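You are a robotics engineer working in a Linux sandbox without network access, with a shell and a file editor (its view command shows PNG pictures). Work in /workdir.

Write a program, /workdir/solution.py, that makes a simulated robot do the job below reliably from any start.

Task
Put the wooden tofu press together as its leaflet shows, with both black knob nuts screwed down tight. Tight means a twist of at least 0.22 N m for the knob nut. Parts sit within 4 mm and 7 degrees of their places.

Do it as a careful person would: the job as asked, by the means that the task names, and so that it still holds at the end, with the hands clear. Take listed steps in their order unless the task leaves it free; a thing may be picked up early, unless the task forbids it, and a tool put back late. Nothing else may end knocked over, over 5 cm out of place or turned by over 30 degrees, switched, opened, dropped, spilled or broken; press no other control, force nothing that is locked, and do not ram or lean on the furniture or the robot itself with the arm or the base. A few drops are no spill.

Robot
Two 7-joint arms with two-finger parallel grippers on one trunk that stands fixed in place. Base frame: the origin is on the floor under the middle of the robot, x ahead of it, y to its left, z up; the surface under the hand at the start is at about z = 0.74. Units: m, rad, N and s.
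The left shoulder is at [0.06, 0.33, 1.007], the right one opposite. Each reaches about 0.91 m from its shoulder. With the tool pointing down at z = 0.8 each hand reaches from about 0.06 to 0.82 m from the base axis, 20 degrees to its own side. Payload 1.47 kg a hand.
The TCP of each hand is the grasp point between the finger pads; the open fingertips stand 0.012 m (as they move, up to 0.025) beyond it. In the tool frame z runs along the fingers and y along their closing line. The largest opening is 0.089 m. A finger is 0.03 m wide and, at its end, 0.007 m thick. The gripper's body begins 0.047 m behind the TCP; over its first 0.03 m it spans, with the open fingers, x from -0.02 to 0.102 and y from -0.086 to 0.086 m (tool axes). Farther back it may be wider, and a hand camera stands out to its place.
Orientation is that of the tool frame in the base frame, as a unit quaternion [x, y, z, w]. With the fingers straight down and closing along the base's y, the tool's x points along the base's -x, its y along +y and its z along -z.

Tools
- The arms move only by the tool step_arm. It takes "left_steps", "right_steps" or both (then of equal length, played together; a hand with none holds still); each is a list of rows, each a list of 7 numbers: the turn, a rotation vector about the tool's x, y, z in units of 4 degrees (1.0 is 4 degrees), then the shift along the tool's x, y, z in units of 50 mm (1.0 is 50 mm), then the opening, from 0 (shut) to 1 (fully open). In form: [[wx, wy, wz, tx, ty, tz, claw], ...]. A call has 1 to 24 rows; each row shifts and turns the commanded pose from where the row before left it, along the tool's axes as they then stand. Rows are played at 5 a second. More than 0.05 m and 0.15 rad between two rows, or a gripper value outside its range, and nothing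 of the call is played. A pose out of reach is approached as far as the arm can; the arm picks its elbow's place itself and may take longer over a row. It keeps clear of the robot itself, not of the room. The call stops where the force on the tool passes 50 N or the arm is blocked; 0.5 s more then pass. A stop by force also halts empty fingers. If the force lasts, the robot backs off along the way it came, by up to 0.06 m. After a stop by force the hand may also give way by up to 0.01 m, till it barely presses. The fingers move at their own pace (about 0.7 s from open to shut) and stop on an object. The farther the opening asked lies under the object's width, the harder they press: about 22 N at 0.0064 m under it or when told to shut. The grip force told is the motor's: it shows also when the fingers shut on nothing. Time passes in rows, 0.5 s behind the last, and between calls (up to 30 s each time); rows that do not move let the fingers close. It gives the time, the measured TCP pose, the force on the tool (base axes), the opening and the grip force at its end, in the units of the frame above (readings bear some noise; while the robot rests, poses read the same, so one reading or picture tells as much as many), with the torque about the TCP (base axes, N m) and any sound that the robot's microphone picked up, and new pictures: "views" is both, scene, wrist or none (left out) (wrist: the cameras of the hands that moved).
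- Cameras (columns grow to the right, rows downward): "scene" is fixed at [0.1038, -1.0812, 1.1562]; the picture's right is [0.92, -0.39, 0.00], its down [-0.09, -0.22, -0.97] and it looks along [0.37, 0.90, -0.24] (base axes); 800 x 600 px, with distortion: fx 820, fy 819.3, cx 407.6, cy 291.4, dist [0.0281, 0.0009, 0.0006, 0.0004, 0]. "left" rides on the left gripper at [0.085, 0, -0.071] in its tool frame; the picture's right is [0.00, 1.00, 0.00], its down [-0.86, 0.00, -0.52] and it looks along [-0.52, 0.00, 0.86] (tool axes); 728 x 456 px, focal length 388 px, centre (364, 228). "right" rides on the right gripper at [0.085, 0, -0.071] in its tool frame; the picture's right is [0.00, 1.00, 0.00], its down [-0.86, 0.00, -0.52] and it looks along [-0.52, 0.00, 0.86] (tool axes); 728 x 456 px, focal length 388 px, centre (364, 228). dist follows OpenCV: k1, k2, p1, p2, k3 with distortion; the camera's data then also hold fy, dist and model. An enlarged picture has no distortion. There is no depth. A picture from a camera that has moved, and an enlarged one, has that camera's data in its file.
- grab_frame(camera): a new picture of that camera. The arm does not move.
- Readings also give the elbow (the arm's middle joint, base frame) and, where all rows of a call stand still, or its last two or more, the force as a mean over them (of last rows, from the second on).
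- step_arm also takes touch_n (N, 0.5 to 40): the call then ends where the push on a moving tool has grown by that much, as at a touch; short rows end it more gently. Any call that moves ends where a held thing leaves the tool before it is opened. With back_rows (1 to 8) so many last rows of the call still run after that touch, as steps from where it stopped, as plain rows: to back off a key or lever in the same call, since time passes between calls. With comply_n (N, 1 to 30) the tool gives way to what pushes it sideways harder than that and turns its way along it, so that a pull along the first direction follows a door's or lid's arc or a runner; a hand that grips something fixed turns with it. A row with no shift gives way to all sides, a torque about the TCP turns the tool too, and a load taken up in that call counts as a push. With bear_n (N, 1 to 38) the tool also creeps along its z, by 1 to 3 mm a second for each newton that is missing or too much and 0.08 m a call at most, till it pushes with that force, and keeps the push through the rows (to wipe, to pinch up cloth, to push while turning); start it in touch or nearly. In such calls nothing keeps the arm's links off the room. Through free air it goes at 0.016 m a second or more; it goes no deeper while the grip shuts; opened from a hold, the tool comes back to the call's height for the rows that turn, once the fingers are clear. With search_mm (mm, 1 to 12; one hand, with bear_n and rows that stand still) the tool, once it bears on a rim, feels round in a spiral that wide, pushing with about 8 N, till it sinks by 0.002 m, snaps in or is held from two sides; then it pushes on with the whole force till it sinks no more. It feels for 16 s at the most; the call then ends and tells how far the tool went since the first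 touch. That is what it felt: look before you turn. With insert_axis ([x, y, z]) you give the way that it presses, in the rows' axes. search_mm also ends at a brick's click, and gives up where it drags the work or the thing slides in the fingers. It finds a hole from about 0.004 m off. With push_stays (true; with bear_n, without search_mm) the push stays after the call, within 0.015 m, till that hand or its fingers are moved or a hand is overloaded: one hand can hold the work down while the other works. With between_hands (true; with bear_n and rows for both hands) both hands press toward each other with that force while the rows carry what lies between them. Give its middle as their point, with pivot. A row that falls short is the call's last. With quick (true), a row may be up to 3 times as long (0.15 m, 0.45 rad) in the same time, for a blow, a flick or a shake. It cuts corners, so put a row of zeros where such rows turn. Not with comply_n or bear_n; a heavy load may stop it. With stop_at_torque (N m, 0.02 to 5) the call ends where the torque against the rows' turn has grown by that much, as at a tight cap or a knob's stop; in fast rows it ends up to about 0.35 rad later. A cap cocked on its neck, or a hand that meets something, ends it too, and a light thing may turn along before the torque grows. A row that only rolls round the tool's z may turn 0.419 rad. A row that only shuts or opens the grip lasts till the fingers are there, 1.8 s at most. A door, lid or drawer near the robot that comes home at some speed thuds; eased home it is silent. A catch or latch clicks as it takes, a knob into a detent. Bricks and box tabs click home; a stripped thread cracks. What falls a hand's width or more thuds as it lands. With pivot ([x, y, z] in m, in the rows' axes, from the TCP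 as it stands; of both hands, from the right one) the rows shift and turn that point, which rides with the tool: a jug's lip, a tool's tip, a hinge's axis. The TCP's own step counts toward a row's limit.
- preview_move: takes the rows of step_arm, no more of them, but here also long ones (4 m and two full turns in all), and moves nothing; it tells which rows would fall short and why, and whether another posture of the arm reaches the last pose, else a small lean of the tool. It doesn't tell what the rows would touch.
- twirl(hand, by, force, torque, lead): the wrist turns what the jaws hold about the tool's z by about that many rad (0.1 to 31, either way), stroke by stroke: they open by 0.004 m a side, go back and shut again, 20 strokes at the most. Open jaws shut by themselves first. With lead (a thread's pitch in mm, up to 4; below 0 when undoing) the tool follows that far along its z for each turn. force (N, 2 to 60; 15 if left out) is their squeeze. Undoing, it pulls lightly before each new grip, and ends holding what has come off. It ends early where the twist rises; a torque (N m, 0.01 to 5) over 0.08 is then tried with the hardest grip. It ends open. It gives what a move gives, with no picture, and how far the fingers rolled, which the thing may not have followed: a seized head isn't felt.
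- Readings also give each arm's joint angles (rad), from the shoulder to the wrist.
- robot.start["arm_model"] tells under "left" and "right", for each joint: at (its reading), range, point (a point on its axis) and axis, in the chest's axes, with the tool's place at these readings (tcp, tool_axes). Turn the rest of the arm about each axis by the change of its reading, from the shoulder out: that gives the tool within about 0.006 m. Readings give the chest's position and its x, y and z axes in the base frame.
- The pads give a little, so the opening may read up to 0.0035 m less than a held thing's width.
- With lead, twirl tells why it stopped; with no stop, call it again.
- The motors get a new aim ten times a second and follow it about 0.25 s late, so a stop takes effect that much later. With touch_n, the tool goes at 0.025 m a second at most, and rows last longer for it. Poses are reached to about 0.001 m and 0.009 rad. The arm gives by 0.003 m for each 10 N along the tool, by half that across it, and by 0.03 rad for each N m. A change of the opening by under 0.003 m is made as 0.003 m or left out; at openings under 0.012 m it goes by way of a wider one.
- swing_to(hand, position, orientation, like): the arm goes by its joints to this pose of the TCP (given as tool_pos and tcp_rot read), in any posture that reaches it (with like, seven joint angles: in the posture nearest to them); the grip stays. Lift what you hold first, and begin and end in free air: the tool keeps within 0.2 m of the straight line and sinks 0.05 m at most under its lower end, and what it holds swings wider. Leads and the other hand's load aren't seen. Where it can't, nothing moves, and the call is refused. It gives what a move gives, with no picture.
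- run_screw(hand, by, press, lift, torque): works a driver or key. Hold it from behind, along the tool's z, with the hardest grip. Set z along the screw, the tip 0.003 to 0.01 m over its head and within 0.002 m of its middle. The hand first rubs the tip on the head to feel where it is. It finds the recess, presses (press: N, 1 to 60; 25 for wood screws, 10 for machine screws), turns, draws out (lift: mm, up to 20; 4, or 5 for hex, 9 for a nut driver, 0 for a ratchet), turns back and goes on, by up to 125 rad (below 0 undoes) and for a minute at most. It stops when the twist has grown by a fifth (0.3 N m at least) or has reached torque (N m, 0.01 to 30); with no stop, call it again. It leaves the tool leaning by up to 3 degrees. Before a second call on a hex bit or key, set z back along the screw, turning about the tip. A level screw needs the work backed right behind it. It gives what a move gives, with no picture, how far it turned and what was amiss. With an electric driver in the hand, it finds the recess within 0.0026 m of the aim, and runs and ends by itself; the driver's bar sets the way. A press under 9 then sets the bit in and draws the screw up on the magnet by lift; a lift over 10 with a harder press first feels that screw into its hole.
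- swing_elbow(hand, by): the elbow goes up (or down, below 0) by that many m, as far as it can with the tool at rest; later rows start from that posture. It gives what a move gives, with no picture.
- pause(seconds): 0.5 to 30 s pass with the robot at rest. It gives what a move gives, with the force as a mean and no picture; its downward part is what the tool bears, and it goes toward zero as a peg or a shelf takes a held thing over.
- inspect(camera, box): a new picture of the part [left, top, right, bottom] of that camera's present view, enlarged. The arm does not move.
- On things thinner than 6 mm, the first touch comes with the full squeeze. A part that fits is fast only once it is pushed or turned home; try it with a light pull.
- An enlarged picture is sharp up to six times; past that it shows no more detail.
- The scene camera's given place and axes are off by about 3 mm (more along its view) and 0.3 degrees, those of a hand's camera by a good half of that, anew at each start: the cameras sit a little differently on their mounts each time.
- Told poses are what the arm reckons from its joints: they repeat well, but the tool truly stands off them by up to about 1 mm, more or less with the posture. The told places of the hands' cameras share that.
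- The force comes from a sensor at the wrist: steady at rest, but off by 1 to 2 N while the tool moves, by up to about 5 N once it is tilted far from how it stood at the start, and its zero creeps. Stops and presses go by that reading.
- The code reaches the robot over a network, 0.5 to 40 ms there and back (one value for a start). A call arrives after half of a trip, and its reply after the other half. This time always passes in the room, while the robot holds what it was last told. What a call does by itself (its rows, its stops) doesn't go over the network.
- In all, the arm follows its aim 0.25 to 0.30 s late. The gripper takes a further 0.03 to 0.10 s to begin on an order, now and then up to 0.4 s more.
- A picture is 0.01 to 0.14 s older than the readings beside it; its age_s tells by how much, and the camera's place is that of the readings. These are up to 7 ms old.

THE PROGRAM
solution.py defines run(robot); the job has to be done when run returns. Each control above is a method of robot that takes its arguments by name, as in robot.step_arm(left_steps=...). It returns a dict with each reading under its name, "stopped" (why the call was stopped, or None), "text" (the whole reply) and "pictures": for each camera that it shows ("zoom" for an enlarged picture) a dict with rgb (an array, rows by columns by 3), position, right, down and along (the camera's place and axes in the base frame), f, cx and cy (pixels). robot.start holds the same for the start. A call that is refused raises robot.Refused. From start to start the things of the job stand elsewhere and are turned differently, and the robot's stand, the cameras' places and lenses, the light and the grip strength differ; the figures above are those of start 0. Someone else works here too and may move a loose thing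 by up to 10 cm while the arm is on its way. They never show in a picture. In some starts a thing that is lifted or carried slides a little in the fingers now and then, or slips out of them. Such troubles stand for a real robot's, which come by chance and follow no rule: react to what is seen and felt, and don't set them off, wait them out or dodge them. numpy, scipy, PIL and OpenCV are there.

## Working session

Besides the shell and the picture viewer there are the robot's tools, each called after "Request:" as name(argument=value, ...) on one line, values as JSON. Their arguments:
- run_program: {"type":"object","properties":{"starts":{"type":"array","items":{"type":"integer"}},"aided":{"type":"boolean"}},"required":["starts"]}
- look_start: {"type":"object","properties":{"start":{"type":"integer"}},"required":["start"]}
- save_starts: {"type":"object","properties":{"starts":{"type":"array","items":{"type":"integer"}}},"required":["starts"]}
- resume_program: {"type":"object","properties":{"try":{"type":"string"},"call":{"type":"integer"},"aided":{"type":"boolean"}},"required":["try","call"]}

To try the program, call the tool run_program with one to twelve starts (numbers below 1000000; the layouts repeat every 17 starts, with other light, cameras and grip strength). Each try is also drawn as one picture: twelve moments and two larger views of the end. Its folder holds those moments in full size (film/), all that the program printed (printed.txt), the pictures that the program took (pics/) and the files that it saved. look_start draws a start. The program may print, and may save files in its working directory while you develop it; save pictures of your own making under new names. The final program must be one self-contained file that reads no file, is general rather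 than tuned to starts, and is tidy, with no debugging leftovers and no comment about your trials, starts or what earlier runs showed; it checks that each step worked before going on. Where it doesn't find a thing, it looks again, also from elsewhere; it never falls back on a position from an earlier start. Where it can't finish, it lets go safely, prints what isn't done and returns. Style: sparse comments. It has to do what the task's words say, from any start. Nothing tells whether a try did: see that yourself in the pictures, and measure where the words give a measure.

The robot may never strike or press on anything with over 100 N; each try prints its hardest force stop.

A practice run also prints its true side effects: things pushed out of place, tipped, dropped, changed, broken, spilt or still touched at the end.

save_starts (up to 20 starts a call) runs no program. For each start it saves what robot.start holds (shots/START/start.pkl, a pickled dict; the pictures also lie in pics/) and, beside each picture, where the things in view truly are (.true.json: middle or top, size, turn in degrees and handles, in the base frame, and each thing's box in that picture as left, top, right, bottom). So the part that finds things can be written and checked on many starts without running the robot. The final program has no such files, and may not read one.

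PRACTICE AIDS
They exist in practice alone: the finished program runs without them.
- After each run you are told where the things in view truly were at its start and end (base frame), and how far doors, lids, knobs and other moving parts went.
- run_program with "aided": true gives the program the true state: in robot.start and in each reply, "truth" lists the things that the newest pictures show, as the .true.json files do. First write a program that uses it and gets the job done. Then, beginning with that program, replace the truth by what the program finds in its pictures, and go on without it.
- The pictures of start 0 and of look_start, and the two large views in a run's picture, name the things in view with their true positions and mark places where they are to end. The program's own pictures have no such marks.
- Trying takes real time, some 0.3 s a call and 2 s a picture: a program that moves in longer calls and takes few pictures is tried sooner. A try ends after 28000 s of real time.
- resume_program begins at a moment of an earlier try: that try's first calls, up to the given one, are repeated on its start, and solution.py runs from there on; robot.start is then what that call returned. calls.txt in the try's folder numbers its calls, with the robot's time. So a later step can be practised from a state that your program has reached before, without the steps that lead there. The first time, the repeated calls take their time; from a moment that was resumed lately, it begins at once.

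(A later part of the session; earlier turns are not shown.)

```bash
cd /workdir && cat src/a_geometry.py src/b_parts.py
```

```text
"""Puts the wooden tofu press together as its leaflet shows and tightens both knob nuts."""
import copy
import itertools
from collections import namedtuple
from contextlib import suppress
from functools import lru_cache

import cv2
import numpy as np
from scipy import fft, ndimage
from scipy.optimize import least_squares
from scipy.spatial import ConvexHull
from scipy.spatial.transform import Rotation

MM = 1e-3
DEG = np.pi / 180
TABLE = 0.74
X, Y, Z = np.eye(3)
norm = np.linalg.norm


class Trouble(Exception):
    pass


class Lost(Trouble):
    """A part has fallen or is not where it was seen."""


# ---------------------------------------------------------------- poses

def turn(vector):
    return cv2.Rodrigues(np.asarray(vector, float))[0]


def turn_vector(R):
    return Rotation.from_matrix(R).as_rotvec()


def pose(p=(0, 0, 0), R=np.eye(3)):
    T = np.eye(4)
    T[:3, :3], T[:3, 3] = R, p
    return T


def flat_pose(x, y, yaw, z=TABLE):
    return pose((x, y, z), turn(Z * yaw))


def inv(T):
    return pose(-T[:3, :3].T @ T[:3, 3], T[:3, :3].T)


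def apply(T, P):
    return np.asarray(P) @ T[:3, :3].T + T[:3, 3]


def spread(poses, P):
    return P @ poses[:, :3, :3].swapaxes(1, 2) + poses[:, None, :3, 3]


def shifted(T, by):
    return pose(T[:3, 3] + by, T[:3, :3])


def nudge(six):
    return pose(six[:3], turn(six[3:]))


def yaw_of(T):
    return np.arctan2(T[1, 0], T[0, 0])


def spin_of(R):
    """The turn about z that comes nearest to R."""
    return np.arctan2(R[1, 0] - R[0, 1], R[0, 0] + R[1, 1])


def wrap(angle):
    return (angle + np.pi) % (2 * np.pi) - np.pi


def unit(v):
    return v / (norm(v, axis=-1, keepdims=True) + 1e-12)


def dot(a, b):
    return (a * b).sum(-1)


def bell(offsets):
    return np.exp(-0.5 * np.square(offsets).sum(-1))


def first(pair):
    return pair[0]


def between(A, B, step=0.035, turn_step=0.1):
    """Even steps from pose A, which is left out, to pose B."""
    shift, spin = B[:3, 3] - A[:3, 3], turn_vector(B[:3, :3] @ A[:3, :3].T)
    n = int(max(norm(shift) / step, norm(spin) / turn_step)) + 1
    return [pose(A[:3, 3] + s * shift, turn(s * spin) @ A[:3, :3]) for s in np.arange(1, n + 1) / n]


def swung(T, point, vector):
    """T turned about an axis through the point."""
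    R = turn(vector)
    return pose(point - R @ point, R) @ T


def apart(A, B):
    """Distance and angle between two poses."""
    return norm(A[:3, 3] - B[:3, 3]), norm(turn_vector(A[:3, :3].T @ B[:3, :3]))


# ---------------------------------------------------------------- shapes

def rect(hx, hy, z, x=0, y=0):
    return np.array([(x - hx, y - hy, z), (x + hx, y - hy, z), (x + hx, y + hy, z), (x - hx, y + hy, z)], float)


def circle(r, z, x=0, y=0, n=24, lobes=0.0):
    a = np.arange(n) * 2 * np.pi / n
    r = r * (1 + lobes * np.sin(6 * a))
    return np.stack([x + r * np.cos(a), y + r * np.sin(a), np.full(n, float(z))], 1)


class Shape:
    """Convex solids and the edges that a picture shows of them. Built in mm, kept in m."""

    def __init__(self, pitch=2.0, grain=4.0):
        self.pitch, self.grain = pitch, grain * MM
        self.solids, self.corners, self.tubes = [], [], []
        self.points, self.tangents, self.skin = np.zeros((0, 3)), np.zeros((0, 3)), np.zeros((0, 3))

    def solid(self, *corners):
        corners = np.vstack(corners) * MM
        hull = ConvexHull(corners)
        self.solids.append(np.unique(hull.equations.round(7), axis=0))
        self.corners.append(corners)
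        skin = []
        for a, b, c in corners[hull.simplices]:
            n = int(max(norm(b - a), norm(c - a), norm(c - b)) / (0.75 * self.grain)) + 1
            i, j = np.nonzero(np.add.outer(np.arange(n + 1), np.arange(n + 1)) <= n)
            skin.append(a + np.outer(i / n, b - a) + np.outer(j / n, c - a))
        skin = np.vstack([corners, *skin])
        self.skin = np.vstack([self.skin, skin[np.unique((skin / self.grain).round(), axis=0, return_index=True)[1]]])

    def box(self, hx, hy, z0, z1, x=0, y=0):
        self.solid(rect(hx, hy, z0, x, y), rect(hx, hy, z1, x, y))

    def tube(self, r, z0, z1, x=0, y=0):
        self.solid(circle(r, z0, x, y), circle(r, z1, x, y))
        self.tubes.append(np.array([r, z0, z1, x, y]) * MM)

    def line(self, a, b):
        a, b = np.array(a, float), np.array(b, float)
        n = max(1, round(norm(b - a) / self.pitch))
        self.points = np.vstack([self.points, (a + np.outer((np.arange(n) + 0.5) / n, b - a)) * MM])
        self.tangents = np.vstack([self.tangents, np.tile(unit(b - a), (n, 1))])

    def loop(self, corners):
        for a, b in zip(corners, np.roll(corners, -1, 0)):
            self.line(a, b)

    def ring(self, *args, **kwargs):
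        points = circle(*args, **kwargs)
        self.points = np.vstack([self.points, points * MM])
        self.tangents = np.vstack([self.tangents, unit(np.roll(points, -1, 0) - np.roll(points, 1, 0))])

    def posts(self, hx, hy, z0, z1):
        for a, b in zip(rect(hx, hy, z0), rect(hx, hy, z1)):
            self.line(a, b)

    def edges(self, eye):
        """Edge points and their directions, with the outlines of round parts as seen from eye."""
        points, tangents = [self.points], [self.tangents]
        for r, z0, z1, x, y in self.tubes:
            away = np.hypot(eye[0] - x, eye[1] - y)
            if away > 1.5 * r:
                z = np.arange(z0 + MM, z1 - MM, self.pitch * MM)
                for side in (-1, 1):
                    a = np.arctan2(eye[1] - y, eye[0] - x) + side * np.arccos(r / away)
                    points.append(np.outer(z, Z) + (x + r * np.cos(a), y + r * np.sin(a), 0))
                    tangents.append(np.tile(Z, (len(z), 1)))
        return np.vstack(points), np.vstack(tangents)

    def holds(self, points, grown):
        return any(((points @ faces[:, :3].T + faces[:, 3]).max(1) < grown).any() for faces in self.solids)

    def hides(self, eye, points, grown):
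        """Which of the points the solids, grown by so much, hide from eye."""
        hidden = np.zeros(len(points), bool)
        rays = points - eye
        for faces in self.solids:
            outside = faces[:, :3] @ eye + faces[:, 3] - grown
            rate = rays @ faces[:, :3].T
            rate[np.abs(rate) < 1e-9] = 1e-9
            at = -outside / rate
            hidden |= np.where(rate < 0, at, 0).max(1) < np.minimum(np.where(rate > 0, at, 1).min(1), 1)
        return hidden


class Group:
    """Shapes that stand fixed to each other, each with its pose."""

    def __init__(self, members):
        self.members = members

    def edges(self, eye):
        found = [(T, *shape.edges(apply(inv(T), eye))) for shape, T in self.members]
        return np.vstack([apply(T, p) for T, p, _ in found]), np.vstack([t @ T[:3, :3].T for T, _, t in found])

    def hides(self, eye, points, grown):
        return np.any([shape.hides(apply(inv(T), eye), apply(inv(T), points), grown) for shape, T in self.members], 0)


# The parts: origin in the middle of the underside, x along the part, z up.
BASE_TOP, SLOT_FLOOR, POCKET_FLOOR, ROD_TOP = 23, 13, 19, 143
SLOT_Y, SIDE_Y, GROOVE_X, ROD_X = 36, 36.4, 65, 105
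BAR_TOP, RACK_TOP, THREAD_PITCH = 122, 22, 1.25
LEAFLET_LEAN = 31 * DEG


def base_shape():
    s = Shape(3)
    s.box(125, 60, 0, SLOT_FLOOR)
    s.box(56, 26, 0, POCKET_FLOOR)
    s.loop(rect(125, 60, BASE_TOP))
    s.loop(rect(57, 27, BASE_TOP))
    s.posts(125, 60, 2, BASE_TOP)
    for k in (-1, 1):
        s.box(19.75, 60, 0, BASE_TOP, x=k * 105.25)
        s.box(125, 8, 0, BASE_TOP, y=k * 52)
        s.box(34, 28, 0, BASE_TOP, x=k * 91)
        s.box(57, 0.5, 0, BASE_TOP, y=k * 27.5)
        s.loop(rect(85.5, 8, BASE_TOP, y=k * (SLOT_Y + 0.1)))
        s.tube(4, BASE_TOP, ROD_TOP - 2, x=k * ROD_X)
        s.ring(3, ROD_TOP, x=k * ROD_X, n=16)
        s.solid(circle(4, ROD_TOP - 2, x=k * ROD_X), circle(3, ROD_TOP, x=k * ROD_X))
    return s


def drain_shape():
    s = Shape(2.5)
    s.box(55.5, 25.5, 0, 13)
    s.loop(rect(55.5, 25.5, 1))
    s.posts(55.5, 25.5, 2, 17)
    for i in range(-3, 4):
        s.box(5, 25.5, 13, 18, x=i * 16.7)
        s.loop(rect(4.6, 25.5, 18, x=i * 16.7))
    return s


def side_shape():
    """The grooves are in the face toward +y."""
    s = Shape(2.5)
    s.box(85, 4, 0, 62, y=-2)
    s.box(58.5, 6, 0, 62)
    s.line((-85, -6, 62), (85, -6, 62))
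    s.line((-58, 6, 62), (58, 6, 62))
    s.loop(rect(85, 6, 1.5))
    s.posts(85, 6, 2, 62)
    for k in (-1, 1):
        s.box(6.75, 6, 0, 62, x=k * 78.25)
        s.line((k * 85, -6, 62), (k * 85, 6, 62))
        s.line((k * 72, 6, 62), (k * 85, 6, 62))
        s.line((k * 59, 2, 62), (k * 71, 2, 62))
        for x, top in ((59.5, 58), (70.5, 72)):
            s.line((k * x, 6, 2), (k * x, 6, 59))
            s.line((k * top, 2, 62), (k * top, 6, 62))
        for x, z in itertools.product(range(-40, 41, 20), (29.3, 43.4)):
            s.loop(circle(2.1, 0, n=6)[:, [0, 2, 1]] + (x, k * 6, z))
    return s


def end_shape():
    s = Shape()
    s.solid(rect(32.3, 3.8, 0), rect(33.5, 5, 1.5), rect(33.5, 5, 50.5), rect(32.3, 3.8, 52))
    for z, shoulder in ((0, 1.5), (52, 50.5)):
        s.loop(rect(32.3, 3.8, z))
        s.loop(rect(33.5, 5, shoulder))
    s.posts(33.5, 5, 2, 50)
    return s


def lid_shape():
    s = Shape()
    s.box(58.5, 28.5, 0, 10)
    s.box(23.7, 10.7, 10, 39.6)
    s.tube(5, 40, 50)
    s.solid(circle(5, 50), circle(3, 54))
    s.loop(rect(58.5, 28.5, 10))
    s.loop(rect(58.5, 28.5, 1.2))
    s.loop(rect(23.7, 10.7, 39.6))
    s.posts(23.7, 10.7, 11, 39)
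    s.posts(58.5, 28.5, 2, 10)
    s.ring(3, 54, n=12)
    return s


def block_shape():
    s = Shape(1.5)
    s.tube(19, 0, 26)
    for z, lip in ((0.6, 0), (25.4, 26)):
        s.ring(19, z, n=60)
        s.ring(7.1, lip)
        s.ring(5.6, abs(lip - 1.5))
    return s


def sleeve_shape():
    s = Shape()
    s.tube(10, 0, 81)
    for z, lip in ((0.6, 0), (80.4, 81)):
        s.ring(10, z, n=40)
        s.ring(5.4, lip)
    return s


def bar_shape():
    s = Shape(3)
    s.box(122, 15, 0, 18)
    s.posts(121.8, 14.8, 1, 17)
    for z in (0.2, 17.8):
        s.loop(rect(121.8, 14.8, z))
    for z, k in itertools.product((0, 18), (-1, 1)):
        s.ring(5, z, x=k * ROD_X, n=20)
    return s


def nut_shape():
    """A knob with six lobes on a boss. It is held best across x or y, just beside its lobes."""
    s = Shape(1.5)
    s.solid(circle(15.4, 6.3), circle(15.4, 17), circle(14.5, 18))
    for angle in (15, 75, 135):
        s.solid(np.vstack([rect(16.7, 2, 6.3), rect(16.7, 2, 17)]) @ turn(Z * angle * DEG).T)
    s.tube(11, 0, 6.3)
    for r, z, n in ((15.3, 18, 72), (16.25, 17, 72), (16.25, 6.3, 72), (4.2, 18, 24), (4.2, 0, 24)):
        s.ring(r, z, n=n, lobes=0.047)
    return s


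def leaflet_shape():
    """The sheet's lower outline and its brown picture. Origin in the middle of the lower edge; it leans toward +y."""
    s = Shape(3)
    lean = turn(X * (np.pi / 2 - LEAFLET_LEAN)).T
    s.loop(rect(70.5, 33, 0, x=127.5, y=46) @ lean)
    for k in (-1, 1):
        s.line(k * 213 * X, k * 110 * X)
        s.line(k * 213 * X, (k * 213, 100, 0) @ lean)
    return s


def leaflet_bulk():
    s = Shape()
    for y in range(0, 170, 10):
        s.corners.append(rect(215, 5, (y + 10) / np.tan(LEAFLET_LEAN), y=y + 5) * MM)
    return s


def rack_shape():
    s = Shape(3)
    s.box(90, 68, 0, 8)
    for y, half in ((-62, 6), (-24, 16), (24, 16), (62, 6)):
        s.box(90, half, 0, RACK_TOP, y=y)
        s.loop(rect(90, half, RACK_TOP, y=y))
    return s


def slot_shape():
    """What the drying rack hides of a board that stands in it."""
    s = Shape(grain=50)
    s.box(95, 30, 0, 15)
    return s


def stand_shape():
    s = Shape()
    s.box(60, 28, 0, 10)
    s.loop(rect(60, 28, 10))
    for k in (-1, 1):
        s.tube(4, 10, 30, x=k * 32)
    return s


def finger_tip(gap):
    return np.interp(gap, (0, 0.018, 0.036, 0.053, 0.07, 0.089), (0.0248, 0.025, 0.0242, 0.022, 0.0183, 0.012))


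@lru_cache(None)
def fingers_shape(gap):
    s = Shape(grain=50)
    half, tip = gap / 2 / MM, finger_tip(gap) / MM
    for k in (-1, 1):
        s.box(15, 3.5, tip - 40, tip, y=k * (half + 3.5))
        s.box(15, 7, tip - 70, tip - 9, y=k * (half + 7))
    return s


@lru_cache(None)
def hand_shape(width, gap):
    """All that a hand takes up while its fingers go between gap and width."""
    s = Shape(grain=3)
    inner, outer, tip = width / 2 / MM + 3, gap / 2 / MM, finger_tip(width) / MM
    for k, (thick, z0, z1) in itertools.product((-1, 1), ((7, tip - 9, tip), (13, -12, tip - 9), (17, -30, -12))):
        s.box(15, (outer + thick - inner) / 2, z0, z1, y=k * (outer + thick + inner) / 2)
    s.grain = 6 * MM
    knuckle = 60 + 0.6 * outer
    for k in (-1, 1):
        s.solid(rect(9, 7, -28, y=k * (outer + 10)), rect(9, 15, -55, y=k * (knuckle - 15)),
                rect(9, 15, -85, y=k * (knuckle - 15)))
    s.solid(rect(24, 50, -47), rect(24, 50, -70), rect(38, 50, -100))
    s.box(12, 17, -113, -76, x=-45)
    s.box(18, 19, -98, -61, x=91)
    s.box(25, 10, -120, -90, x=55)
    s.grain = 20 * MM
    s.solid(circle(52, -100, n=12), circle(62, -300, n=12))
    return s


def about(axis, degrees, middle=0.0):
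    """A turn of a part about the point so many mm above its origin."""
    return swung(np.eye(4), middle * MM * Z, axis * degrees * DEG)


def cocked(axis, degrees, edge, up=0.0):
    """A part turned about the edge that lies so many mm from its origin, and raised."""
    return shifted(swung(np.eye(4), np.cross(axis, Z) * edge * MM, axis * degrees * DEG), up * MM * Z)


class Kind:
    """What is known of a part.

    floor: how high above the table it is laid out; body: half sizes and middle height of the box that the fingers
    take; pinches: the axes that they may close along; twins: poses that look and fit the same; seats: its places on
    the base; mouth: how far above its seat it first meets the press; home: how far above its seat it is safely in;
    rim: a touch farther than this from its middle means that it has landed on the rim there; tipped: turns in which
    it is let go between two grips, either to stand on end or to fall upright; stuck: other poses that it may have at
    its seat.
    """

    def __init__(self, name, shape, colour, count=1, floor=0, body=(0, 0, 0, 0), pinches=(Y,), folds=2, flips=False,
                 seats=(), mouth=0, home=0, rim=(np.inf, np.inf), tipped=(), stuck=()):
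        self.name, self.shape, self.colour, self.count, self.floor = name, shape, colour, count, floor * MM
        self.half, self.middle, self.pinches = np.array(body[:3]) * MM, body[3] * MM * Z, pinches
        self.folds, self.round = folds, folds > 6
        self.mouth, self.home, self.rim = mouth * MM, home * MM, np.r_[rim, np.inf] * MM
        self.twins = [about(Z, 360 * k / folds) @ about(X, flip, body[3])
                      for k in range(folds) for flip in ((0, 180) if flips else (0,))]
        self.seats = [flat_pose(x * MM, y * MM, yaw * DEG, z * MM) for x, y, z, yaw in seats]
        self.tipped, self.stuck = [about(axis, angle) for axis, angle in tipped], stuck
        self.lookalikes = [about(axis, 180, body[3]) for axis in (0 * X, X, Y, Z)[:1 if flips else 4 // min(folds, 2)]]


WOOD, DARK_WOOD, PALE_WOOD = (0.42, -0.01, -0.1), (0.33, -0.05, -0.42), (0.33, 0.04, 0.12)
WHITE, BLACK, GREEN = (0.02, 0, 0.25), (-0.03, -0.01, -0.5), (-0.17, 0.18, -0.3)
BASE = Kind('base', base_shape(), WOOD)
DRAIN = Kind('drain board', drain_shape(), DARK_WOOD, body=(55.5, 25.5, 9, 9), pinches=(Y, Z),
             seats=[(0, 0, POCKET_FLOOR, 0)], mouth=4, home=2.5, rim=(28, 14), tipped=[(Y, 90), (X, 55)])
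SIDE = Kind('side board', side_shape(), PALE_WOOD, 2, floor=8, body=(85, 6, 31, 31), pinches=(Y, Z), folds=1,
            seats=[(0, -SIDE_Y, SLOT_FLOOR, 0), (0, SIDE_Y, SLOT_FLOOR, 180)], mouth=10, home=5, rim=(35, np.inf),
            tipped=[(Y, 90), (Y, -90)], stuck=[cocked(X, lean, 5) for lean in (11, 15, 19)])
END = Kind('end board', end_shape(), PALE_WOOD, 2, floor=8, body=(33.5, 5, 26, 26), pinches=(Y, X, Z), flips=True,
           seats=[(k * GROOVE_X, 0, BASE_TOP, 90) for k in (-1, 1)], mouth=52, home=22, rim=(12, np.inf),
           tipped=[(Y, 90)], stuck=[pose(up * MM * Z) for up in range(7, 50, 7)])
LID = Kind('lid', lid_shape(), WOOD, body=(24, 11, 15, 25), pinches=(Y, X), seats=[(0, 0, 37, 0)], mouth=38,
           home=9, rim=(30, 15), tipped=[(X, 25), (X, 40)],
           stuck=[cocked(k * Y, lean, 58) for k in (-1, 1) for lean in (7, 13, 19)])
BLOCK = Kind('pressing block', block_shape(), DARK_WOOD, body=(19, 19, 13, 13), folds=24, flips=True,
             seats=[(0, 0, 77, 0)], mouth=14, home=4)
SLEEVE = Kind('sleeve', sleeve_shape(), WHITE, 2, floor=10, body=(10, 10, 40.5, 40.5), folds=24, flips=True,
              seats=[(k * ROD_X, 0, BASE_TOP, 0) for k in (-1, 1)], mouth=120, home=30)
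BAR = Kind('cross bar', bar_shape(), DARK_WOOD, body=(122, 15, 9, 9), pinches=(Y, Z), flips=True,
           seats=[(0, 0, 104, 0)], mouth=39, home=27, tipped=[(X, 40), (X, 50)],
           stuck=[cocked(k * Y, lean, ROD_X, up) for k in (-1, 1) for lean, up in
                  ((2, 0), (4.5, 0), (4.5, 7), (4.5, 14), (4.5, 21), (10, 0))])
NUT = Kind('knob nut', nut_shape(), BLACK, 2, body=(16.4, 16.4, 6, 12), pinches=(Y, X), folds=6,
           seats=[(k * ROD_X, 0, 130, 0) for k in (-1, 1)], mouth=13, home=3.3, tipped=[(Y, 90), (Y, 25)],
           stuck=[flat_pose(0, 0, angle * DEG, z * MM) for angle in (0, 20, 40) for z in (0, -6)])
LEAFLET = Kind('leaflet', leaflet_shape(), None, folds=1)
HOLDERS = Kind('drying rack', rack_shape(), GREEN), Kind('peg stand', stand_shape(), GREEN)
LEAFLET_BULK, SLOT = leaflet_bulk(), slot_shape()
STEPS = (DRAIN, SIDE, END, LID, BLOCK, SLEEVE, BAR, NUT)
```

```bash
cd /workdir && cat dev/common.py dev/hooks.py dev/build.sh; ls dev /tmp/*.py | head -120; ls runs | tail -30
```

```text
import glob, pickle, json, sys, time
exec(''.join(open(f).read() for f in sorted(glob.glob('/workdir/src/*.py'))))
np.set_printoptions(precision=2,suppress=True,linewidth=220)
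class FakeHand:
    def __init__(s): s.gap=0.0887; s.camera_fix=np.eye(4)
def draw(view,shape,T,others=(),im=None,col=(255,0,0)):
    im=view.rgb.copy() if im is None else im
    p,_=visible_edges(view,shape,T,others)
    for u in view.project(apply(T,p))[0]: cv2.circle(im,(int(u[0]*16),int(u[1]*16)),16,col,-1,cv2.LINE_AA,4)
    return im
def montage(ims,cols,f,w=728):
    ims=[cv2.resize(i,(w,int(w*456/728)),interpolation=cv2.INTER_AREA) for i in ims]
    while len(ims)%cols: ims.append(np.zeros_like(ims[0]))
    cv2.imwrite(f,np.vstack([np.hstack(ims[i:i+cols]) for i in range(0,len(ims),cols)])[:,:,::-1])
def six_of(T): return np.r_[T[:3,3]*1e3,turn_vector(T[:3,:3])/DEG]
def load_views(f):
    H={'left':FakeHand(),'right':FakeHand()}; V=[]
    for name,side,d,gap,q in pickle.load(open(f,'rb')):
        v=View.__new__(View); v.hand=H[side]; v.hand.side=side; v.__dict__.update(d); v.fingers=fingers_shape(round(gap,3)); v.blurs={}; v.name=name; V.append(v)
    return H,V
KINDS={k.name:k for k in (BASE,)+STEPS}
def load_run(d):
    V=[]
    for n,e in enumerate(pickle.load(open(f'/workdir/runs/{d}/views.pkl','rb'))):
        v=View.__new__(View); v.hand=FakeHand(); v.hand.side=e['side']; v.hand.camera_fix=e['fix']; v.hand.table_tint=e['tint']; v.__dict__.update(e); v.rgb=cv2.imdecode(e['rgb'],1); v.fingers=fingers_shape(round(e['gap'],3)); v.blurs={}; v.n=n; V.append(v)
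    return V
def scene_of(v):
    sc=Scene()
    for name,T,seat in v.things:
        t=Thing(KINDS[name],T); t.seat=seat; sc.things.append(t)
    if sc.things: sc.base=sc.of(BASE)[0]
    return sc
def overlay(v,scale=1,items=None):
    im=cv2.resize(v.rgb,None,fx=scale,fy=scale,interpolation=cv2.INTER_CUBIC)
    items=items if items is not None else [(KINDS[n].shape,T) for n,T,_ in v.things]
    for i,(sh,T) in enumerate(items):
        p,_=visible_edges(v,sh,T,[o for j,o in enumerate(items) if j!=i])
        for u in (v.project(apply(T,p))[0]+.5)*scale-.5: cv2.circle(im,(int(u[0]*16),int(u[1]*16)),16,[(255,0,0),(0,255,0),(0,128,255),(255,0,255)][i%4],-1,cv2.LINE_AA,4)
    cv2.putText(im,f'v{v.n} {v.hand.side}',(5,20),0,.7,(255,255,0),2)
    return im

def full_scene(run,v):
    sc=scene_of(v); S=pickle.load(open(f'/workdir/runs/{run}/snaps.pkl','rb')); s=S[min(S)]
    sc.leaflet=[(LEAFLET_BULK,T) for T in s['leaflet']]; sc.holders=[(HOLDERS[k].shape,T) for k,T in s['holders']]
    sc.area,sc.clutter=(np.unpackbits(s[k])[:MAP.size[0]*MAP.size[1]].reshape(MAP.size) for k in ('area','clutter'))
    return sc

MAPS={}
def mapped(run,V,n):
    if run not in MAPS:
        k=min(v.n for v in V if len(v.things)==13); k=k or 99; H={s:[v for v in V if v.side==s][-1].hand for s in ('left','right')}
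        for v in V[:k]: v.hand=H[v.side]
        sc=full_scene(run,V[k]); sc.holders=[]; sc.note=print; sc.find_holders(V[:k]); sc.area[:]=0; sc.map_table(V[:k]); MAPS[run]=sc
    sc=full_scene(run,V[n]); sc.bare,sc.holders,sc.clutter=MAPS[run].bare,MAPS[run].holders,MAPS[run].clutter; return sc


# dev hooks
import sys, pickle, traceback
np.set_printoptions(precision=2,suppress=True,linewidth=200)
LOG=[]; VIEWS=[]; NOW=[0]
def six_of(T): return np.r_[T[:3,3]*1e3,turn_vector(T[:3,:3])/DEG]
_look=Hand.look
def look(self):
    v=_look(self); v.n=len(VIEWS); VIEWS.append(dict(side=self.side,rgb=v.rgb,f=v.f,centre=v.centre,tool=v.tool,gap=self.gap,fix=self.camera_fix,tint=self.table_tint,things=[(t.kind.name,t.T,t.seat) for t in JOB.scene.things],load=self.load and (self.load.kind.name,self.grip.T))); return v
Hand.look=look
_read=Hand.read; ELBOW=[9]
def read(self,r):
    _read(self,r); self.text=r.get('text',''); self.F=r[self.side+'_finger_force']; e=r[self.side+'_elbow'][2]
    if e<ELBOW[0]-.02: ELBOW[0]=e; print('   elbow',self.side,e,r['time_s']) if e<1.1 else 0
Hand.read=read
_play=Hand.play
def play(self,poses,**o):
    r=_play(self,poses,**o)
    if r and 'as much as was asked' not in r and 'stop_at_torque' not in o: print('   STOP',self.side,r[:200],self.joints)
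    return r
Hand.play=play
_fol=Hand.follow
def follow(self,way,*a,**o):
    try: _fol(self,way,*a,**o)
    except Lost: raise
    except Trouble as t:
        print('   FAIL',self.side,six_of(self.T)[:3].round(),'goal',six_of(way[-1])[:3].round(),np.round(np.array(apart(self.T,way[-1]))*(1e3,57)),np.round(self.joints,2),'reach',round(norm(self.wrist(way[-1])[0]),3),[l for l in self.text.splitlines() if 'row' in l]); raise
Hand.follow=follow
_ref=Scene.refined
def refined(self,thing,views,T):
    r=_ref(self,thing,views,T)
    if len(views)==1: print(f'   refined v{views[0].n}',thing.kind.name,round(r[0],2),six_of(inv(T)@r[1])[[0,1,5]])
    return r
Scene.refined=refined
def truth_of(job): return ''
def note(self,what,*a):
    if what=='held':
        h,fs,g,H=a; up=np.sign((h.T@H)[2,2]); print(f'   v{len(VIEWS)-1}',' '.join(f'{f.score:.2f}' for f in fs[:3]+[g]),(six_of(inv(H)@g.T)[[0,1,2,4]]*(1,1,up,1)).round(1))
    elif what=='located': print(f'   located v{len(VIEWS)-1}',a[0].name,f'{a[1]:.2f}',a[2] is not None and ((apply(a[2],a[0].middle)*1e3).round(),a[2][2,:3].round(2)))
    elif what in('base','miss','holders','stood'): OUT[-1]+=f' {what[0]} '+' '.join(f'{x:.2g}' if x<9 else f'{x:.0f}' for x in a)
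    elif what=='plan':
        thing,k,p=a
        if p: self.nominal=p.grip.T
        print('PLAN',thing.kind.name,thing.middle*1e3,k,p and f"{p.hand.side} cost {p.cost:.1f} tilt {np.arccos(min(1,-(p.start@p.grip.T)[2,2]))/DEG:.0f} lean {p.lean/DEG:.0f} tip {apply(p.grip.T,finger_tip(p.grip.width)*Z)*1e3}")
    elif what=='side': OUT[-1]+=f' side {a[0].score:.2f} {six_of(inv(a[1])@a[0].T)[:3].round(1)}'
    elif what=='gripped':
        OUT[-1]+=f' gap {a[0].gap} F{a[0].F}'
    elif what in('mouth','down'): OUT[-1]+=f' {what} {a[0]:.1f}'+'!'*(len(a)>1 and bool(a[1]))
    elif what=='seated':
        t,f,P=a; off=inv(P)@f.T; ok=f.score>.7 and apart(P,f.T)[1]<.04
        if not ok or t.kind not in (SIDE,END) or not hasattr(t,'told'): t.told=1; print(f'   IN {t.kind.name[:4]}{t.seat} v{len(VIEWS)-1} {f.score:.2f} n{f.seen}',((apply(off,t.kind.middle)-t.kind.middle)*1e3).round(1),(turn_vector(off[:3,:3])/DEG).round(1))
    elif what=='nut': print(f'   nut v{len(VIEWS)-1} {a[0].score:.2f}',six_of(inv(a[1])@a[0].T)[[0,1,2,5]].round(1),f'z{a[0].T[2,3]*1e3-740:.1f} t{a[2]/2/np.pi:.1f}')
    elif what=='stroke': OUT[-1]+=f' | {a[0]:.2f} {"slip" if a[1] else ""} '+' '.join(f'{t*100:.0f}' for t in a[2].log[0])+f' g{a[2].log[1]*1e3:.1f}'
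    else: print('  ',what,*[np.round(x,3 if what in('nut','creep','stroke','closed','open') else 1).tolist() if isinstance(x,(float,np.ndarray)) else x for x in a])
Job.note=note; Scene.note=note
_init=Job.__init__
def init(self,robot):
    global JOB
    JOB=self; _init(self,robot)
Job.__init__=init
_run=run
_print=print; OUT=['']
def print(*a): OUT.append(' '.join(map(str,a)))
class Counter:
    def __init__(s,robot): s.r=robot; s.n=RESUME[1] if RESUME else 0
    def __getattr__(s,k):
        a=getattr(s.r,k)
        if not callable(a) or isinstance(a,type): return a
        def f(**kw):
            s.n+=1; r=a(**kw)
            if k=='grab_frame': TRUTH[0]=r.get('truth')
            side=kw.get('hand') or next((x[:-6] for x in kw if x.endswith('_steps')),None)
            if side: JOINTS.append(f"{s.n} {k} {side} {np.array(r[side+'_tool_pos']).round(2)} {np.round(r[side+'_joint angles'],2)}")
            return r
        return f
RESUME=None; SNAPS={}; JOINTS=[]
def snap(job):
    sc=job.scene; n=job.hands[0].robot.n
    if any(h.load for h in job.hands): return
    SNAPS[n]=dict(things=[(t.kind.name,t.T,t.seat,t.tight) for t in sc.things],leaflet=[T for _,T in sc.leaflet],holders=[([k.shape for k in HOLDERS].index(sh),T) for sh,T in sc.holders],area=np.packbits(sc.area),bare=np.packbits(sc.bare),clutter=np.packbits(sc.clutter),hands=[{k:getattr(h,k) for k in ('camera_fix','bias','table_tint','opening','parked')} for h in job.hands])
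    print(f'@{n}')
def snapped(f):
    def g(self,*a):
        snap(self); return f(self,*a)
    return g
Job.install=snapped(Job.install); Job.tighten=snapped(Job.tighten)
_survey=Job.survey
def survey(self):
    if not RESUME: return _survey(self)
    s=pickle.load(open(f'/workdir/runs/{RESUME[0]}/snaps.pkl','rb'))[RESUME[1]]; sc=self.scene
    kinds={k.name:k for k in (BASE,)+STEPS}
    for name,T,seat,tight in s['things']:
        t=Thing(kinds[name],T); t.seat=seat; t.tight=tight; sc.things.append(t)
    sc.base=sc.of(BASE)[0]; sc.leaflet=[(LEAFLET_BULK,T) for T in s['leaflet']]; sc.holders=[(HOLDERS[k].shape,T) for k,T in s['holders']]; self.surveyed=True; sc.bare=np.unpackbits(s.get('bare',s['area']))[:MAP.size[0]*MAP.size[1]].reshape(MAP.size); sc.area=np.unpackbits(s['area'])[:MAP.size[0]*MAP.size[1]].reshape(MAP.size); sc.clutter=np.unpackbits(s['clutter'])[:MAP.size[0]*MAP.size[1]].reshape(MAP.size)
    for h,d in zip(self.hands,s['hands']): h.__dict__.update(d); h.rest()
Job.survey=survey
DROPS={}; CUR=[None]; TIP=[0]
_play2=Hand.play
def play2(self,poses,**o):
    if self.load and CUR[0] is not None:
        for k,(A,B) in enumerate(zip([self.T,*poses],poses)):
            CUR[0]-=norm(A[:3,3]-B[:3,3])
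            if CUR[0]<0:
                CUR[0]=None; _play2(self,poses[:k+1],**o); TIP[0] and _play2(self,between(self.T,shifted(swung(self.T,self.T[:3,3],(self.T@inv(self.grip.T))[:3,0]*TIP[0]*DEG),.02*Z))); t=self.unload(); t.lost=True; self.open(self.grip.gap)
                raise Lost(f'INJECTED {t.kind.name} at {(t.middle*1e3).round()}')
    return _play2(self,poses,**o)
Hand.play=play2
_take=Job.take
def take(self,thing,plan):
    d=DROPS.get(thing.kind.name); CUR[0]=d.pop(0) if d and not thing.found and not hasattr(thing,'tried') else None; thing.tried=1
    CUR[0],TIP[0]=CUR[0] if isinstance(CUR[0],tuple) else (CUR[0],0)
    return _take(self,thing,plan)
Job.take=take
def run(robot):
    try: _run(Counter(robot))
    except Exception: print('Trace',traceback.format_exc().splitlines()[-1][:100]); sys.exc_info()[0] is Trouble or print(traceback.format_exc()[-500:])
    open('log.txt','w').write('\n'.join(OUT)+'\n'); _print('\n'.join(l.split(' b 0')[0][:90] for l in OUT if l.startswith(('Troub','Trace','Not','The')))[-600:])
    pickle.dump(SNAPS,open('snaps.pkl','wb')); open('joints.txt','w').write('\n'.join(JOINTS)+'\n')
    pickle.dump(HELD,open('held.pkl','wb'))
    for v in VIEWS: v['rgb']=cv2.imencode('.png',v['rgb'])[1]
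    pickle.dump(VIEWS,open('views.pkl','wb'))
HELD=[]; TRUTH=[None]
_hp=Job.held_pose
def held_pose(self,hand,views):
    if not HELD or HELD[-1]['n']!=len(VIEWS)-2 or len(views)<3 or views[-1].hand is not hand or HELD[-1]['kind']!=hand.load.kind.name:
        shapes={id(k.shape):k.name for k in KINDS_ALL}
        HELD.append(dict(n=len(VIEWS)-1,kind=hand.load.kind.name,grip=hand.grip.T,width=hand.grip.width,T=hand.T,gap=hand.gap,truth=TRUTH[0],views=[dict(rgb=cv2.imencode('.png',v.rgb)[1],f=v.f,centre=v.centre,tool=v.tool,fix=v.hand.camera_fix,gap=hand.gap,own=v.hand is hand,members=v.hand is not hand and [(shapes.get(id(s)),T) for s,T in v.fingers.members]) for v in views]))
    return _hp(self,hand,views)
Job.held_pose=held_pose
KINDS_ALL=(BASE,)+STEPS
#!/bin/bash
cd /workdir; if [ "$1" = final ]; then cat src/*.py | grep -v 'self.note(' > solution.py; else cat src/*.py dev/hooks.py "$@" > solution.py; fi; python3 -m py_compile solution.py && wc -l solution.py
/tmp/c.py
/tmp/d.py
/tmp/e.py
/tmp/e1.py
/tmp/one.py
/tmp/res.py
/tmp/sub.py
/tmp/t.py

dev:
brief.sh
build.sh
bundle.py
chain.py
common.py
crop.py
det.py
det2.py
edges.py
fix13.pkl
grid.py
held.py
held2.py
hooks.py
lay0.png
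lay1.png
lay2.png
lay3.png
lay4.png
lay5.png
layouts.py
loc.py
log.sh
m.png
m2.png
meas.py
mont.py
mount.py
nutfit.py
nutfit2.py
nutfit3.py
pick.py
plan0.py
res.sh
resid.py
show.py
stats.py
survey_job.py
t1.py
t2.py
t3.py
t4.py
top.py
truth.py
x.py
xlib.py
y.py
033_start4
034_start4
035_start4
036_start4
037_start4
038_start4
039_start4
040_start4
041_start4
042_start4
043_start15
043_start16
043_start19
043_start22
044_start16
044_start7
045_start7
046_start7
047_start23
047_start24
047_start27
047_start28
047_start30
047_start31
048_start20
048_start21
048_start26
048_start29
048_start40
048_start47
```

```bash
cd /workdir && cat src/c_fit.py src/e_hand.py src/g_wrench.py
```

```text
# ---------------------------------------------------------------- fitting shapes to pictures

MOUNT = pose((0.085, 0, -0.071), np.array([(0, 1, 0), (-0.85617, 0, -0.51669), (-0.51669, 0, 0.85617)]).T)
WIDTH, HEIGHT, FOCUS = 728, 456, 388
SIZE = np.array([WIDTH, HEIGHT])
Fit = namedtuple('Fit', 'T score seen')


class View:
    """A picture from a hand's camera."""

    def __init__(self, picture, hand):
        self.hand, self.rgb = hand, picture['rgb']
        self.f, self.centre = picture['f'], np.array([picture['cx'] - 0.5, picture['cy'] - 0.5])
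        U, _, Vt = np.linalg.svd(np.stack([picture['right'], picture['down'], picture['along']], 1))
        self.tool = pose(picture['position'], U @ Vt) @ inv(MOUNT)
        self.fingers = fingers_shape(round(hand.gap, 3))
        self.blurs = {}

    @property
    def camera(self):
        return self.tool @ self.hand.camera_fix @ MOUNT

    def moved(self, T):
        """The same picture in a world that is moved by T."""
        view = copy.copy(self)
        view.tool = T @ self.tool
        return view

    def project(self, points):
        local = apply(inv(self.camera), points)
        depth = np.maximum(local[..., 2], 0.01)
        return self.centre + self.f * local[..., :2] / depth[..., None], depth

    def table_points(self):
        """Where each pixel's ray meets the table."""
        pixels = np.moveaxis(np.indices(self.rgb.shape[:2])[::-1], 0, -1)
        rays = np.dstack([(pixels - self.centre) / self.f, np.ones(self.rgb.shape[:2])]) @ self.camera[:3, :3].T
        return self.camera[:3, 3] + rays * (self.camera[2, 3] - TABLE) / np.maximum(-rays[..., 2:], 0.01)

    def blurred(self, sigma):
        sigma = 2 ** (round(2 * np.log2(max(sigma, 1))) / 2)
        if sigma not in self.blurs:
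            self.blurs[sigma] = cv2.GaussianBlur(np.log(self.rgb.astype(np.float32) + 25), (0, 0), sigma)
        return self.blurs[sigma], sigma

    def shows(self, points, others=()):
        pixels, _ = self.project(points)
        shown = np.all((pixels > 3) & (pixels < np.array(self.rgb.shape[1::-1]) - 4), 1)
        for shape, T, grown in [(self.fingers, self.tool, 1.5 * MM)] + [(s, T, -0.3 * MM) for s, T in others]:
            local = inv(T)
            shown[shown] = ~shape.hides(apply(local, self.camera[:3, 3]), apply(local, points[shown]), grown)
        return shown


def weight(found):
    """Ranks fits that show more or less of a shape."""
    return (found.score - 0.5) * found.seen


def sample(image, pixels):
    pixels = np.asarray(pixels, np.float32)
    return cv2.remap(image, pixels[..., 0], pixels[..., 1], cv2.INTER_LINEAR, borderMode=cv2.BORDER_REPLICATE)


def visible_edges(view, shape, T, others):
    points, tangents = shape.edges(apply(inv(T), view.camera[:3, 3]))
    shown = view.shows(apply(T, points), [(shape, T), *others])
    return points[shown], tangents[shown]


def edge_matches(view, T, points, tangents, reach, sharp):
    """Colour steps within reach of each edge point: offsets, strengths and how a nudge of T changes them."""
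    pixels, depth = view.project(apply(T, points))
    along = (view.project(apply(T, points + 1e-4 * tangents))[0] - pixels) / 1e-4
    scale = view.f / depth
    keep = norm(along, axis=1) > 0.25 * scale
    if not keep.any():
        return None
    points, pixels, along, scale = points[keep], pixels[keep], unit(along[keep]), scale[keep]
    normal = along[:, ::-1] * (1, -1)
    span, n = np.maximum(reach * scale, 3), 32 if sharp else 16
    image, sigma = view.blurred(1 if sharp else np.median(span) / 7)
    steps = np.arange(-n, n + 1) / n
    line = pixels[:, None] + normal[:, None] * (span[:, None] * steps)[..., None]
    colour = sum(sample(image, line + (along * k * 0.5 * MM * scale[:, None])[:, None]) for k in (-1, 0, 1)) / 3
    slope = norm(colour[:, 2:] - colour[:, :-2], axis=2) * (0.5 * n * max(sigma, 1.3) / span)[:, None]
    before, here, after = slope[:, :-2], slope[:, 1:-1], slope[:, 2:]
    peak = (here > before) & (here >= after)
    part = np.where(peak, 0.5 * (before - after) / np.minimum(before - 2 * here + after, -1e-9), 0)
    offsets = (steps[2:-2] + part / n) * (span / scale)[:, None]
    strengths = peak * here ** 2 / (here ** 2 + 0.04 ** 2)
    best = np.argsort(-strengths, axis=1)[:, :6]
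    moves = [view.project(apply(T @ nudge(1e-5 * e), points))[0] - pixels for e in np.eye(6)]
    rates = np.stack([(move * normal).sum(1) / scale for move in moves], 1) / 1e-5
    return np.take_along_axis(offsets, best, 1), np.take_along_axis(strengths, best, 1), rates, 1 / scale


def fit(shape, T, views, others, loose, reaches=(5, 2.5, 1.2), scan=0, guess=None):
    """The pose near T that lays the shape's edges on those in the pictures.

    loose: spread of T in its own axes. reaches: how far each round looks for edges, in mm. scan: a further round
    tries shifts of up to so many mm, which tells the shape's edges from others that run beside them.
    """
    start, loose, T = T, np.array(loose), T if guess is None else guess
    rounds = [(reach, False) for reach in reaches] + [(scan, True), (0.7, False), (0.35, False)] * (scan > 0)
    for reach, wide in rounds:
        reach *= MM
        found = [edge_matches(v, T, *visible_edges(v, shape, T, others), reach, wide) for v in views]
        found = [f for f in found if f is not None]
        if not found:
            return Fit(start, 0.0, 0)
        offsets, strengths, rates, pixel = map(np.concatenate, zip(*found))
        rates = rates * loose
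        so_far = np.r_[(inv(start) @ T)[:3, 3], turn_vector(start[:3, :3].T @ T[:3, :3])] / loose
        tries, sigmas = np.zeros((1, 6)), reach * np.array([0.6, 0.5, 0.4, 0.3, 0.25, 0.2, 0.2])
        if wide:
            ways = np.vstack([np.linalg.svd(rates.T @ rates)[2], np.eye(6)])
            ways /= np.abs(ways @ rates.T).max(1, keepdims=True) + 1e-9
            tries = np.vstack([tries, *(ways * by for by in np.arange(0.25 * MM - reach, reach, 0.5 * MM))])
            tries, sigmas = tries[norm(tries + so_far, axis=1) < norm(so_far) + 5], np.array([0.4, 0.3, 0.2, 0.2]) * MM
        for sigma in sigmas:
            sigma = np.maximum(sigma, 0.6 * pixel)
            w = strengths * np.exp(-0.5 * np.square((offsets - (tries @ rates.T)[..., None]) / sigma[:, None]))
            total = w.sum(2)
            target = (w * offsets).sum(2) / (total + 1e-9)
            trust = total / (total + 0.3) / (2 * sigma) ** 2
            weight = rates.T @ (rates * trust[..., None]) + np.eye(6)
            tries = np.linalg.solve(weight, ((trust * target) @ rates - so_far)[..., None])[..., 0]
        best = tries[np.argmax(np.log(w.max(2) + 0.3).sum(1) / 4 - np.square(tries + so_far).sum(1) / 2)]
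        T = T @ nudge(best * loose)
    near = np.abs(offsets - (rates @ best)[:, None]) < np.maximum(reach / 2, 0.8 * pixel)[:, None]
    return Fit(T, float((strengths * near).max(1).mean()), len(offsets))

# ---------------------------------------------------------------- the arms

WIDEST, LIFT, GUARD = 0.0887, 32 * MM, 10
WRIST_BACK, WRIST_OFFSET, REACH, ROLL, STEEPEST = 0.2468, 0.076, 0.642, 2.7, 56 * DEG


class Hand:
    def __init__(self, robot, side):
        self.robot, self.side, start = robot, side, robot.start
        model = start['arm_model'][side]
        self.shoulder = np.array(start['chest position']) + np.array(model['point'][0]) @ np.array(start['chest axes'])
        self.outward = np.sign(model['point'][0][1])
        self.slew, self.spin = np.sign([model['axis'][0][2], np.dot(model['axis'][6], model['tool_axes'][2])])
        self.camera_fix, self.bias, self.table_tint = np.eye(4), np.zeros(3), np.zeros(3)
        self.opening, self.load, self.grip, self.parked = WIDEST, None, None, True
        self.read(start)

    def read(self, reply):
        told = {key[len(self.side) + 1:]: value for key, value in reply.items() if key.startswith(self.side)}
        self.T = pose(told['tool_pos'] + self.bias, Rotation.from_quat(told['tcp_rot']).as_matrix())
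        self.gap, self.joints = told['finger_gap'], told['joint angles']
        self.force, self.torque = np.array(told.get('mean force', told['force'])), np.array(told['ft_torque'])

    def wrist(self, T):
        """For tool poses: the wrist as seen from the shoulder, the way that it offsets the tool, and the roll."""
        ahead, camera = T[..., :3, 2], T[..., :3, 0]
        back = T[..., :3, 3] - WRIST_BACK * ahead - self.shoulder
        out = unit(back * (1, 1, 0))
        out = unit(out - dot(out, ahead)[..., None] * ahead)
        return back - WRIST_OFFSET * out, out, np.arctan2(dot(np.cross(out, camera), ahead), dot(out, camera))

    def strain(self, T):
        """How awkward tool poses are for this arm; infinite where it can't take them."""
        wrist, _, roll = self.wrist(T)
        reach, tilt = norm(wrist, axis=-1), np.arccos(np.clip(-T[..., 2, 2], -1, 1))
        cost = (np.square(tilt / (30 * DEG)) + np.square(np.maximum(reach - 0.6, 0) / 0.028)
                + np.square(np.maximum(np.abs(roll) - 2, 0) / 0.5) + np.square(np.maximum(0.3 - reach, 0) / 0.05))
        across = np.maximum(-self.outward * T[..., 1, 3] - 0.1, 0)
        able = (reach < REACH) & (np.abs(roll) < ROLL) & (tilt < STEEPEST)
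        return np.where(able, cost + np.square(across / 0.15), np.inf)

    def within_reach(self, T):
        wrist = self.wrist(T)[0]
        over = norm(wrist[:2]) - np.sqrt(max(REACH ** 2 - wrist[2] ** 2, 0.01))
        return shifted(T, -max(over, 0) * unit(wrist * (1, 1, 0)))

    def crossing(self, goal, height, inward):
        """Level way from above the tool to above goal; the last joint never turns past its end."""
        joint = self.spin * self.joints[6]
        roll = joint + wrap(self.wrist(self.T)[2] - joint)
        spin = self.wrist(goal)[2] - roll
        shift, tip = goal[:3, 3] - self.T[:3, 3], goal[:3, 2] - self.T[:3, 2]
        n = int(max((norm(shift[:2]) + 2 * inward) / 0.015, (abs(spin) + norm(tip)) / 0.08)) + 2
        way = []
        for s in np.linspace(0, 1, n):
            T = np.eye(4)
            T[:3, 3] = (self.T[:3, 3] + s * shift) * (1, 1, 0) + height * Z - inward * min(1, 4 * s, 4 - 4 * s) * X
            T[:3, 2] = unit(self.T[:3, 2] + s * tip)
            T[:3, 0] = turn(T[:3, 2] * (roll + s * spin)) @ self.wrist(T)[1]
            T[:3, 1] = np.cross(T[:3, 2], T[:3, 0])
            way.append(self.within_reach(T))
        return way

    def skin(self, opening=None):
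        """Points on the hand and its load, in the tool's axes, while the fingers go to that opening."""
        gaps = [round(gap, 2) for gap in (self.gap, opening or self.gap)]
        skin = hand_shape(min(gaps), max(gaps)).skin[::2]
        return np.vstack([skin, apply(inv(self.grip.T), self.load.kind.shape.skin[::2])]) if self.load else skin

    def unload(self):
        thing, self.load = self.load, None
        thing.T = self.T @ inv(self.grip.T)
        return thing

    def play(self, poses, **options):
        """Leads the tool through the poses. Gives why it stopped, or None."""
        steps = [inv(A) @ B for A, B in zip([self.T, *poses], poses)]
        rows = [[*map(float, np.r_[turn_vector(S[:3, :3]) / (4 * DEG), S[:3, 3] / 0.05, self.opening / WIDEST])]
                for S in steps]
        for k in range(0, len(rows), 24):
            reply = self.robot.step_arm(**{self.side + '_steps': rows[k:k + 24]}, **options)
            self.read(reply)
            if self.load and self.gap < self.grip.width - 5 * MM:
                thing = self.unload()
                thing.lost = True
                raise Lost(f'the {thing.kind.name} slipped out of the fingers')
            if reply['stopped']:
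                return reply['stopped']
        return None

    def follow(self, way, slack=1, **options):
        poses = [self.T]
        for T, after in zip(way, way[1:] + [None]):
            if after is None or np.greater(apart(poses[-1], after), (0.032, 0.11)).any():
                poses += between(poses[-1], T, 0.04, 0.13)
        stopped = self.play(poses[1:], **options)
        if np.greater(apart(self.T, way[-1]), (slack * 5 * MM, slack * 2 * DEG)).any():
            raise Trouble(f'the {self.side} arm did not get through ({stopped})')

    def go(self, T):
        self.follow([T], touch_n=GUARD)

    def feel(self, by, force=5, step=2 * MM):
        """Shifts the tool slowly until it touches something. Gives whether it did."""
        return self.play(between(self.T, shifted(self.T, by), step), touch_n=force) is not None

    def open(self, opening):
        self.opening = float(np.clip(opening, 0, WIDEST))
        self.play([self.T])

    def close_on(self, width):
        """Squeezes as hard as the fingers can. Gives whether they hold something that wide."""
        self.open(width - 14 * MM)
        return -4 * MM < self.gap - width < 2.5 * MM

    def rise(self, by):
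        self.play(between(self.T, self.within_reach(shifted(self.T, by * Z)), 8 * MM))

    def release(self):
        self.unload()
        self.open(self.grip.gap)
        self.rise(LIFT)

    def straighten(self):
        """Brings the elbow back into the upright plane through shoulder and wrist, with the tool at rest."""
        if abs(self.joints[2]) > 0.4:
            with suppress(self.robot.Refused):
                self.read(self.robot.swing_elbow(hand=self.side, by=0.3))
        q = self.joints
        if abs(q[2]) > 0.4 and (abs(q[1]) * q[2] ** 2 < 0.1 or self.T[2, 3] > 1.03):
            self.swing_to(self.T)

    def swing_to(self, T):
        """Goes to T by the joints, with the elbow on top."""
        wrist, _, roll = self.wrist(T)
        pitch, bend = (np.interp(norm(wrist), (0.35, 0.64), ends) for ends in ((-0.3, 0.6), (2.1, 0.7)))
        like = np.array([self.slew * np.arctan2(wrist[1], wrist[0]), pitch, 0, bend, 0, self.joints[5], self.spin * roll])
        with suppress(self.robot.Refused):
            self.read(self.robot.swing_to(hand=self.side, position=(T[:3, 3] - self.bias).tolist(), like=like.tolist(),
                                          orientation=Rotation.from_matrix(T[:3, :3]).as_quat().tolist()))

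    def rest(self, seconds=0.5):
        self.read(self.robot.pause(seconds=seconds))

    def look(self):
        self.rest()
        view = View(self.robot.grab_frame(camera=self.side)['pictures'][self.side], self)
        self.bias = self.bias + view.tool[:3, 3] - self.T[:3, 3]
        self.T = view.tool
        return view

    def close_ups(self, view):
        """Enlarged pictures of the strip between the fingers, where the view shows the load."""
        held = view.tool @ inv(self.grip.T)
        rows = view.project(apply(held, visible_edges(view, self.load.kind.shape, held, ())[0]))[0][:, 1]
        tops = np.arange(max(rows.min(initial=HEIGHT) - 30, 0), rows.max(initial=0) + 10, HEIGHT // 3)
        boxes = [[WIDTH // 3, top, 2 * WIDTH // 3, top + HEIGHT // 3] for top in
                 sorted({int(min(top, HEIGHT - HEIGHT // 3)) for top in tops})]
        return [self.zoom(box) for box in boxes]

    def zoom(self, box):
        return View(self.robot.inspect(camera=self.side, box=[int(n) for n in box])['pictures']['zoom'], self)

    def zoom_on(self, points):
        """An enlarged picture that holds the points."""
        local = apply(inv(self.T @ MOUNT), points)
        pixels = SIZE / 2 + FOCUS * local[:, :2] / local[:, 2:]
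        half = SIZE / 2 * np.clip(((np.ptp(pixels, axis=0) + 24) / SIZE).max(), 1 / 6, 1)
        middle = np.clip((pixels.min(0) + pixels.max(0)) / 2, half, SIZE - half)
        return self.zoom(np.r_[middle - half, middle + half])

    def watching(self, point):
        """A pose well off to this hand's side from which its camera sees the point."""
        eye = np.array([0.3, 0.63 * self.outward, 1.12])
        along = unit(point - eye)
        right = unit(np.cross(Z, along))
        return pose(eye, np.stack([right, np.cross(along, right), along], 1)) @ inv(MOUNT)

    def facing(self, point, distance, tilt=0.0, roll=0.0):
        """The tool's pose that has the point a little above the middle of the picture, clear of the fingers."""
        out = point - self.shoulder
        R = turn(Z * np.arctan2(out[1], out[0])) @ turn(-Y * tilt) @ np.diag([1.0, -1, -1]) @ turn(Z * roll)
        return pose(point - R @ apply(MOUNT, distance * unit(np.array([0, -0.15, 1]))), R)



# ---------------------------------------------------------------- screwing down

TIGHT, TIGHT_ENOUGH = 0.31, 0.26


class Wrench:
    """A hand that turns the knob nut at T to and fro between the angles high and low about its rod."""

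    def __init__(self, T, bottom, heights, hands):
        self.T, self.bottom, self.firm = T, bottom, False
        self.hand, self.grip, self.low, self.high = best_strokes(shifted(T, (bottom - T[2, 3]) * Z), heights, hands)

    @property
    def angle(self):
        middle = (self.low + self.high) / 2
        return middle + wrap(yaw_of(self.hand.T @ inv(self.grip.T)) - middle)

    @property
    def twist(self):
        hand = self.hand
        return (hand.torque + np.cross(hand.T[:3, 3] - self.T[:3, 3], hand.force))[2]

    def at(self, angle, sunk=0.0):
        return flat_pose(*self.T[:2, 3], angle, max(self.T[2, 3] - sunk, self.bottom)) @ self.grip.T

    def swing(self, to, step=0.13, lead=0.0, **options):
        start = self.angle
        angles = np.linspace(start, to, int(abs(to - start) / step) + 2)[1:]
        return self.hand.play([self.at(angle, lead * (start - angle)) for angle in angles], **options)

    def turn(self, to, step, **options):
        start, lead = self.angle, THREAD_PITCH * MM / (2 * np.pi)
        stopped = self.swing(to, step, lead, **options)
        self.T = self.T @ flat_pose(0, 0, self.angle - start, lead * (self.angle - start))
        return stopped

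    def stroke(self):
        """Grips, turns and lets go. Gives the twist that the nut bore twice running, and whether the fingers slid."""
        hand, free = self.hand, self.twist
        holds = hand.close_on(self.grip.width)
        gap, twists, borne = hand.gap, [], 0
        while holds and self.angle > self.low + 2 * DEG and borne < TIGHT and len(twists) < 60:
            if self.firm:
                self.turn(self.angle - 3 * DEG, 1.2 * DEG)
                twists.append(self.twist - free)
                borne = max(borne, min(twists[-2:]) * (len(twists) > 1))
                self.firm = len(twists) < 3 or max(twists[-3:]) > 0.08
            else:
                self.firm, twists = self.turn(self.low, 0.1, stop_at_torque=0.1) is not None, twists + [0]
            holds = hand.gap < gap + 0.7 * MM
        self.log = twists, gap, hand.gap
        hand.open(self.grip.gap)
        return borne, not holds
```

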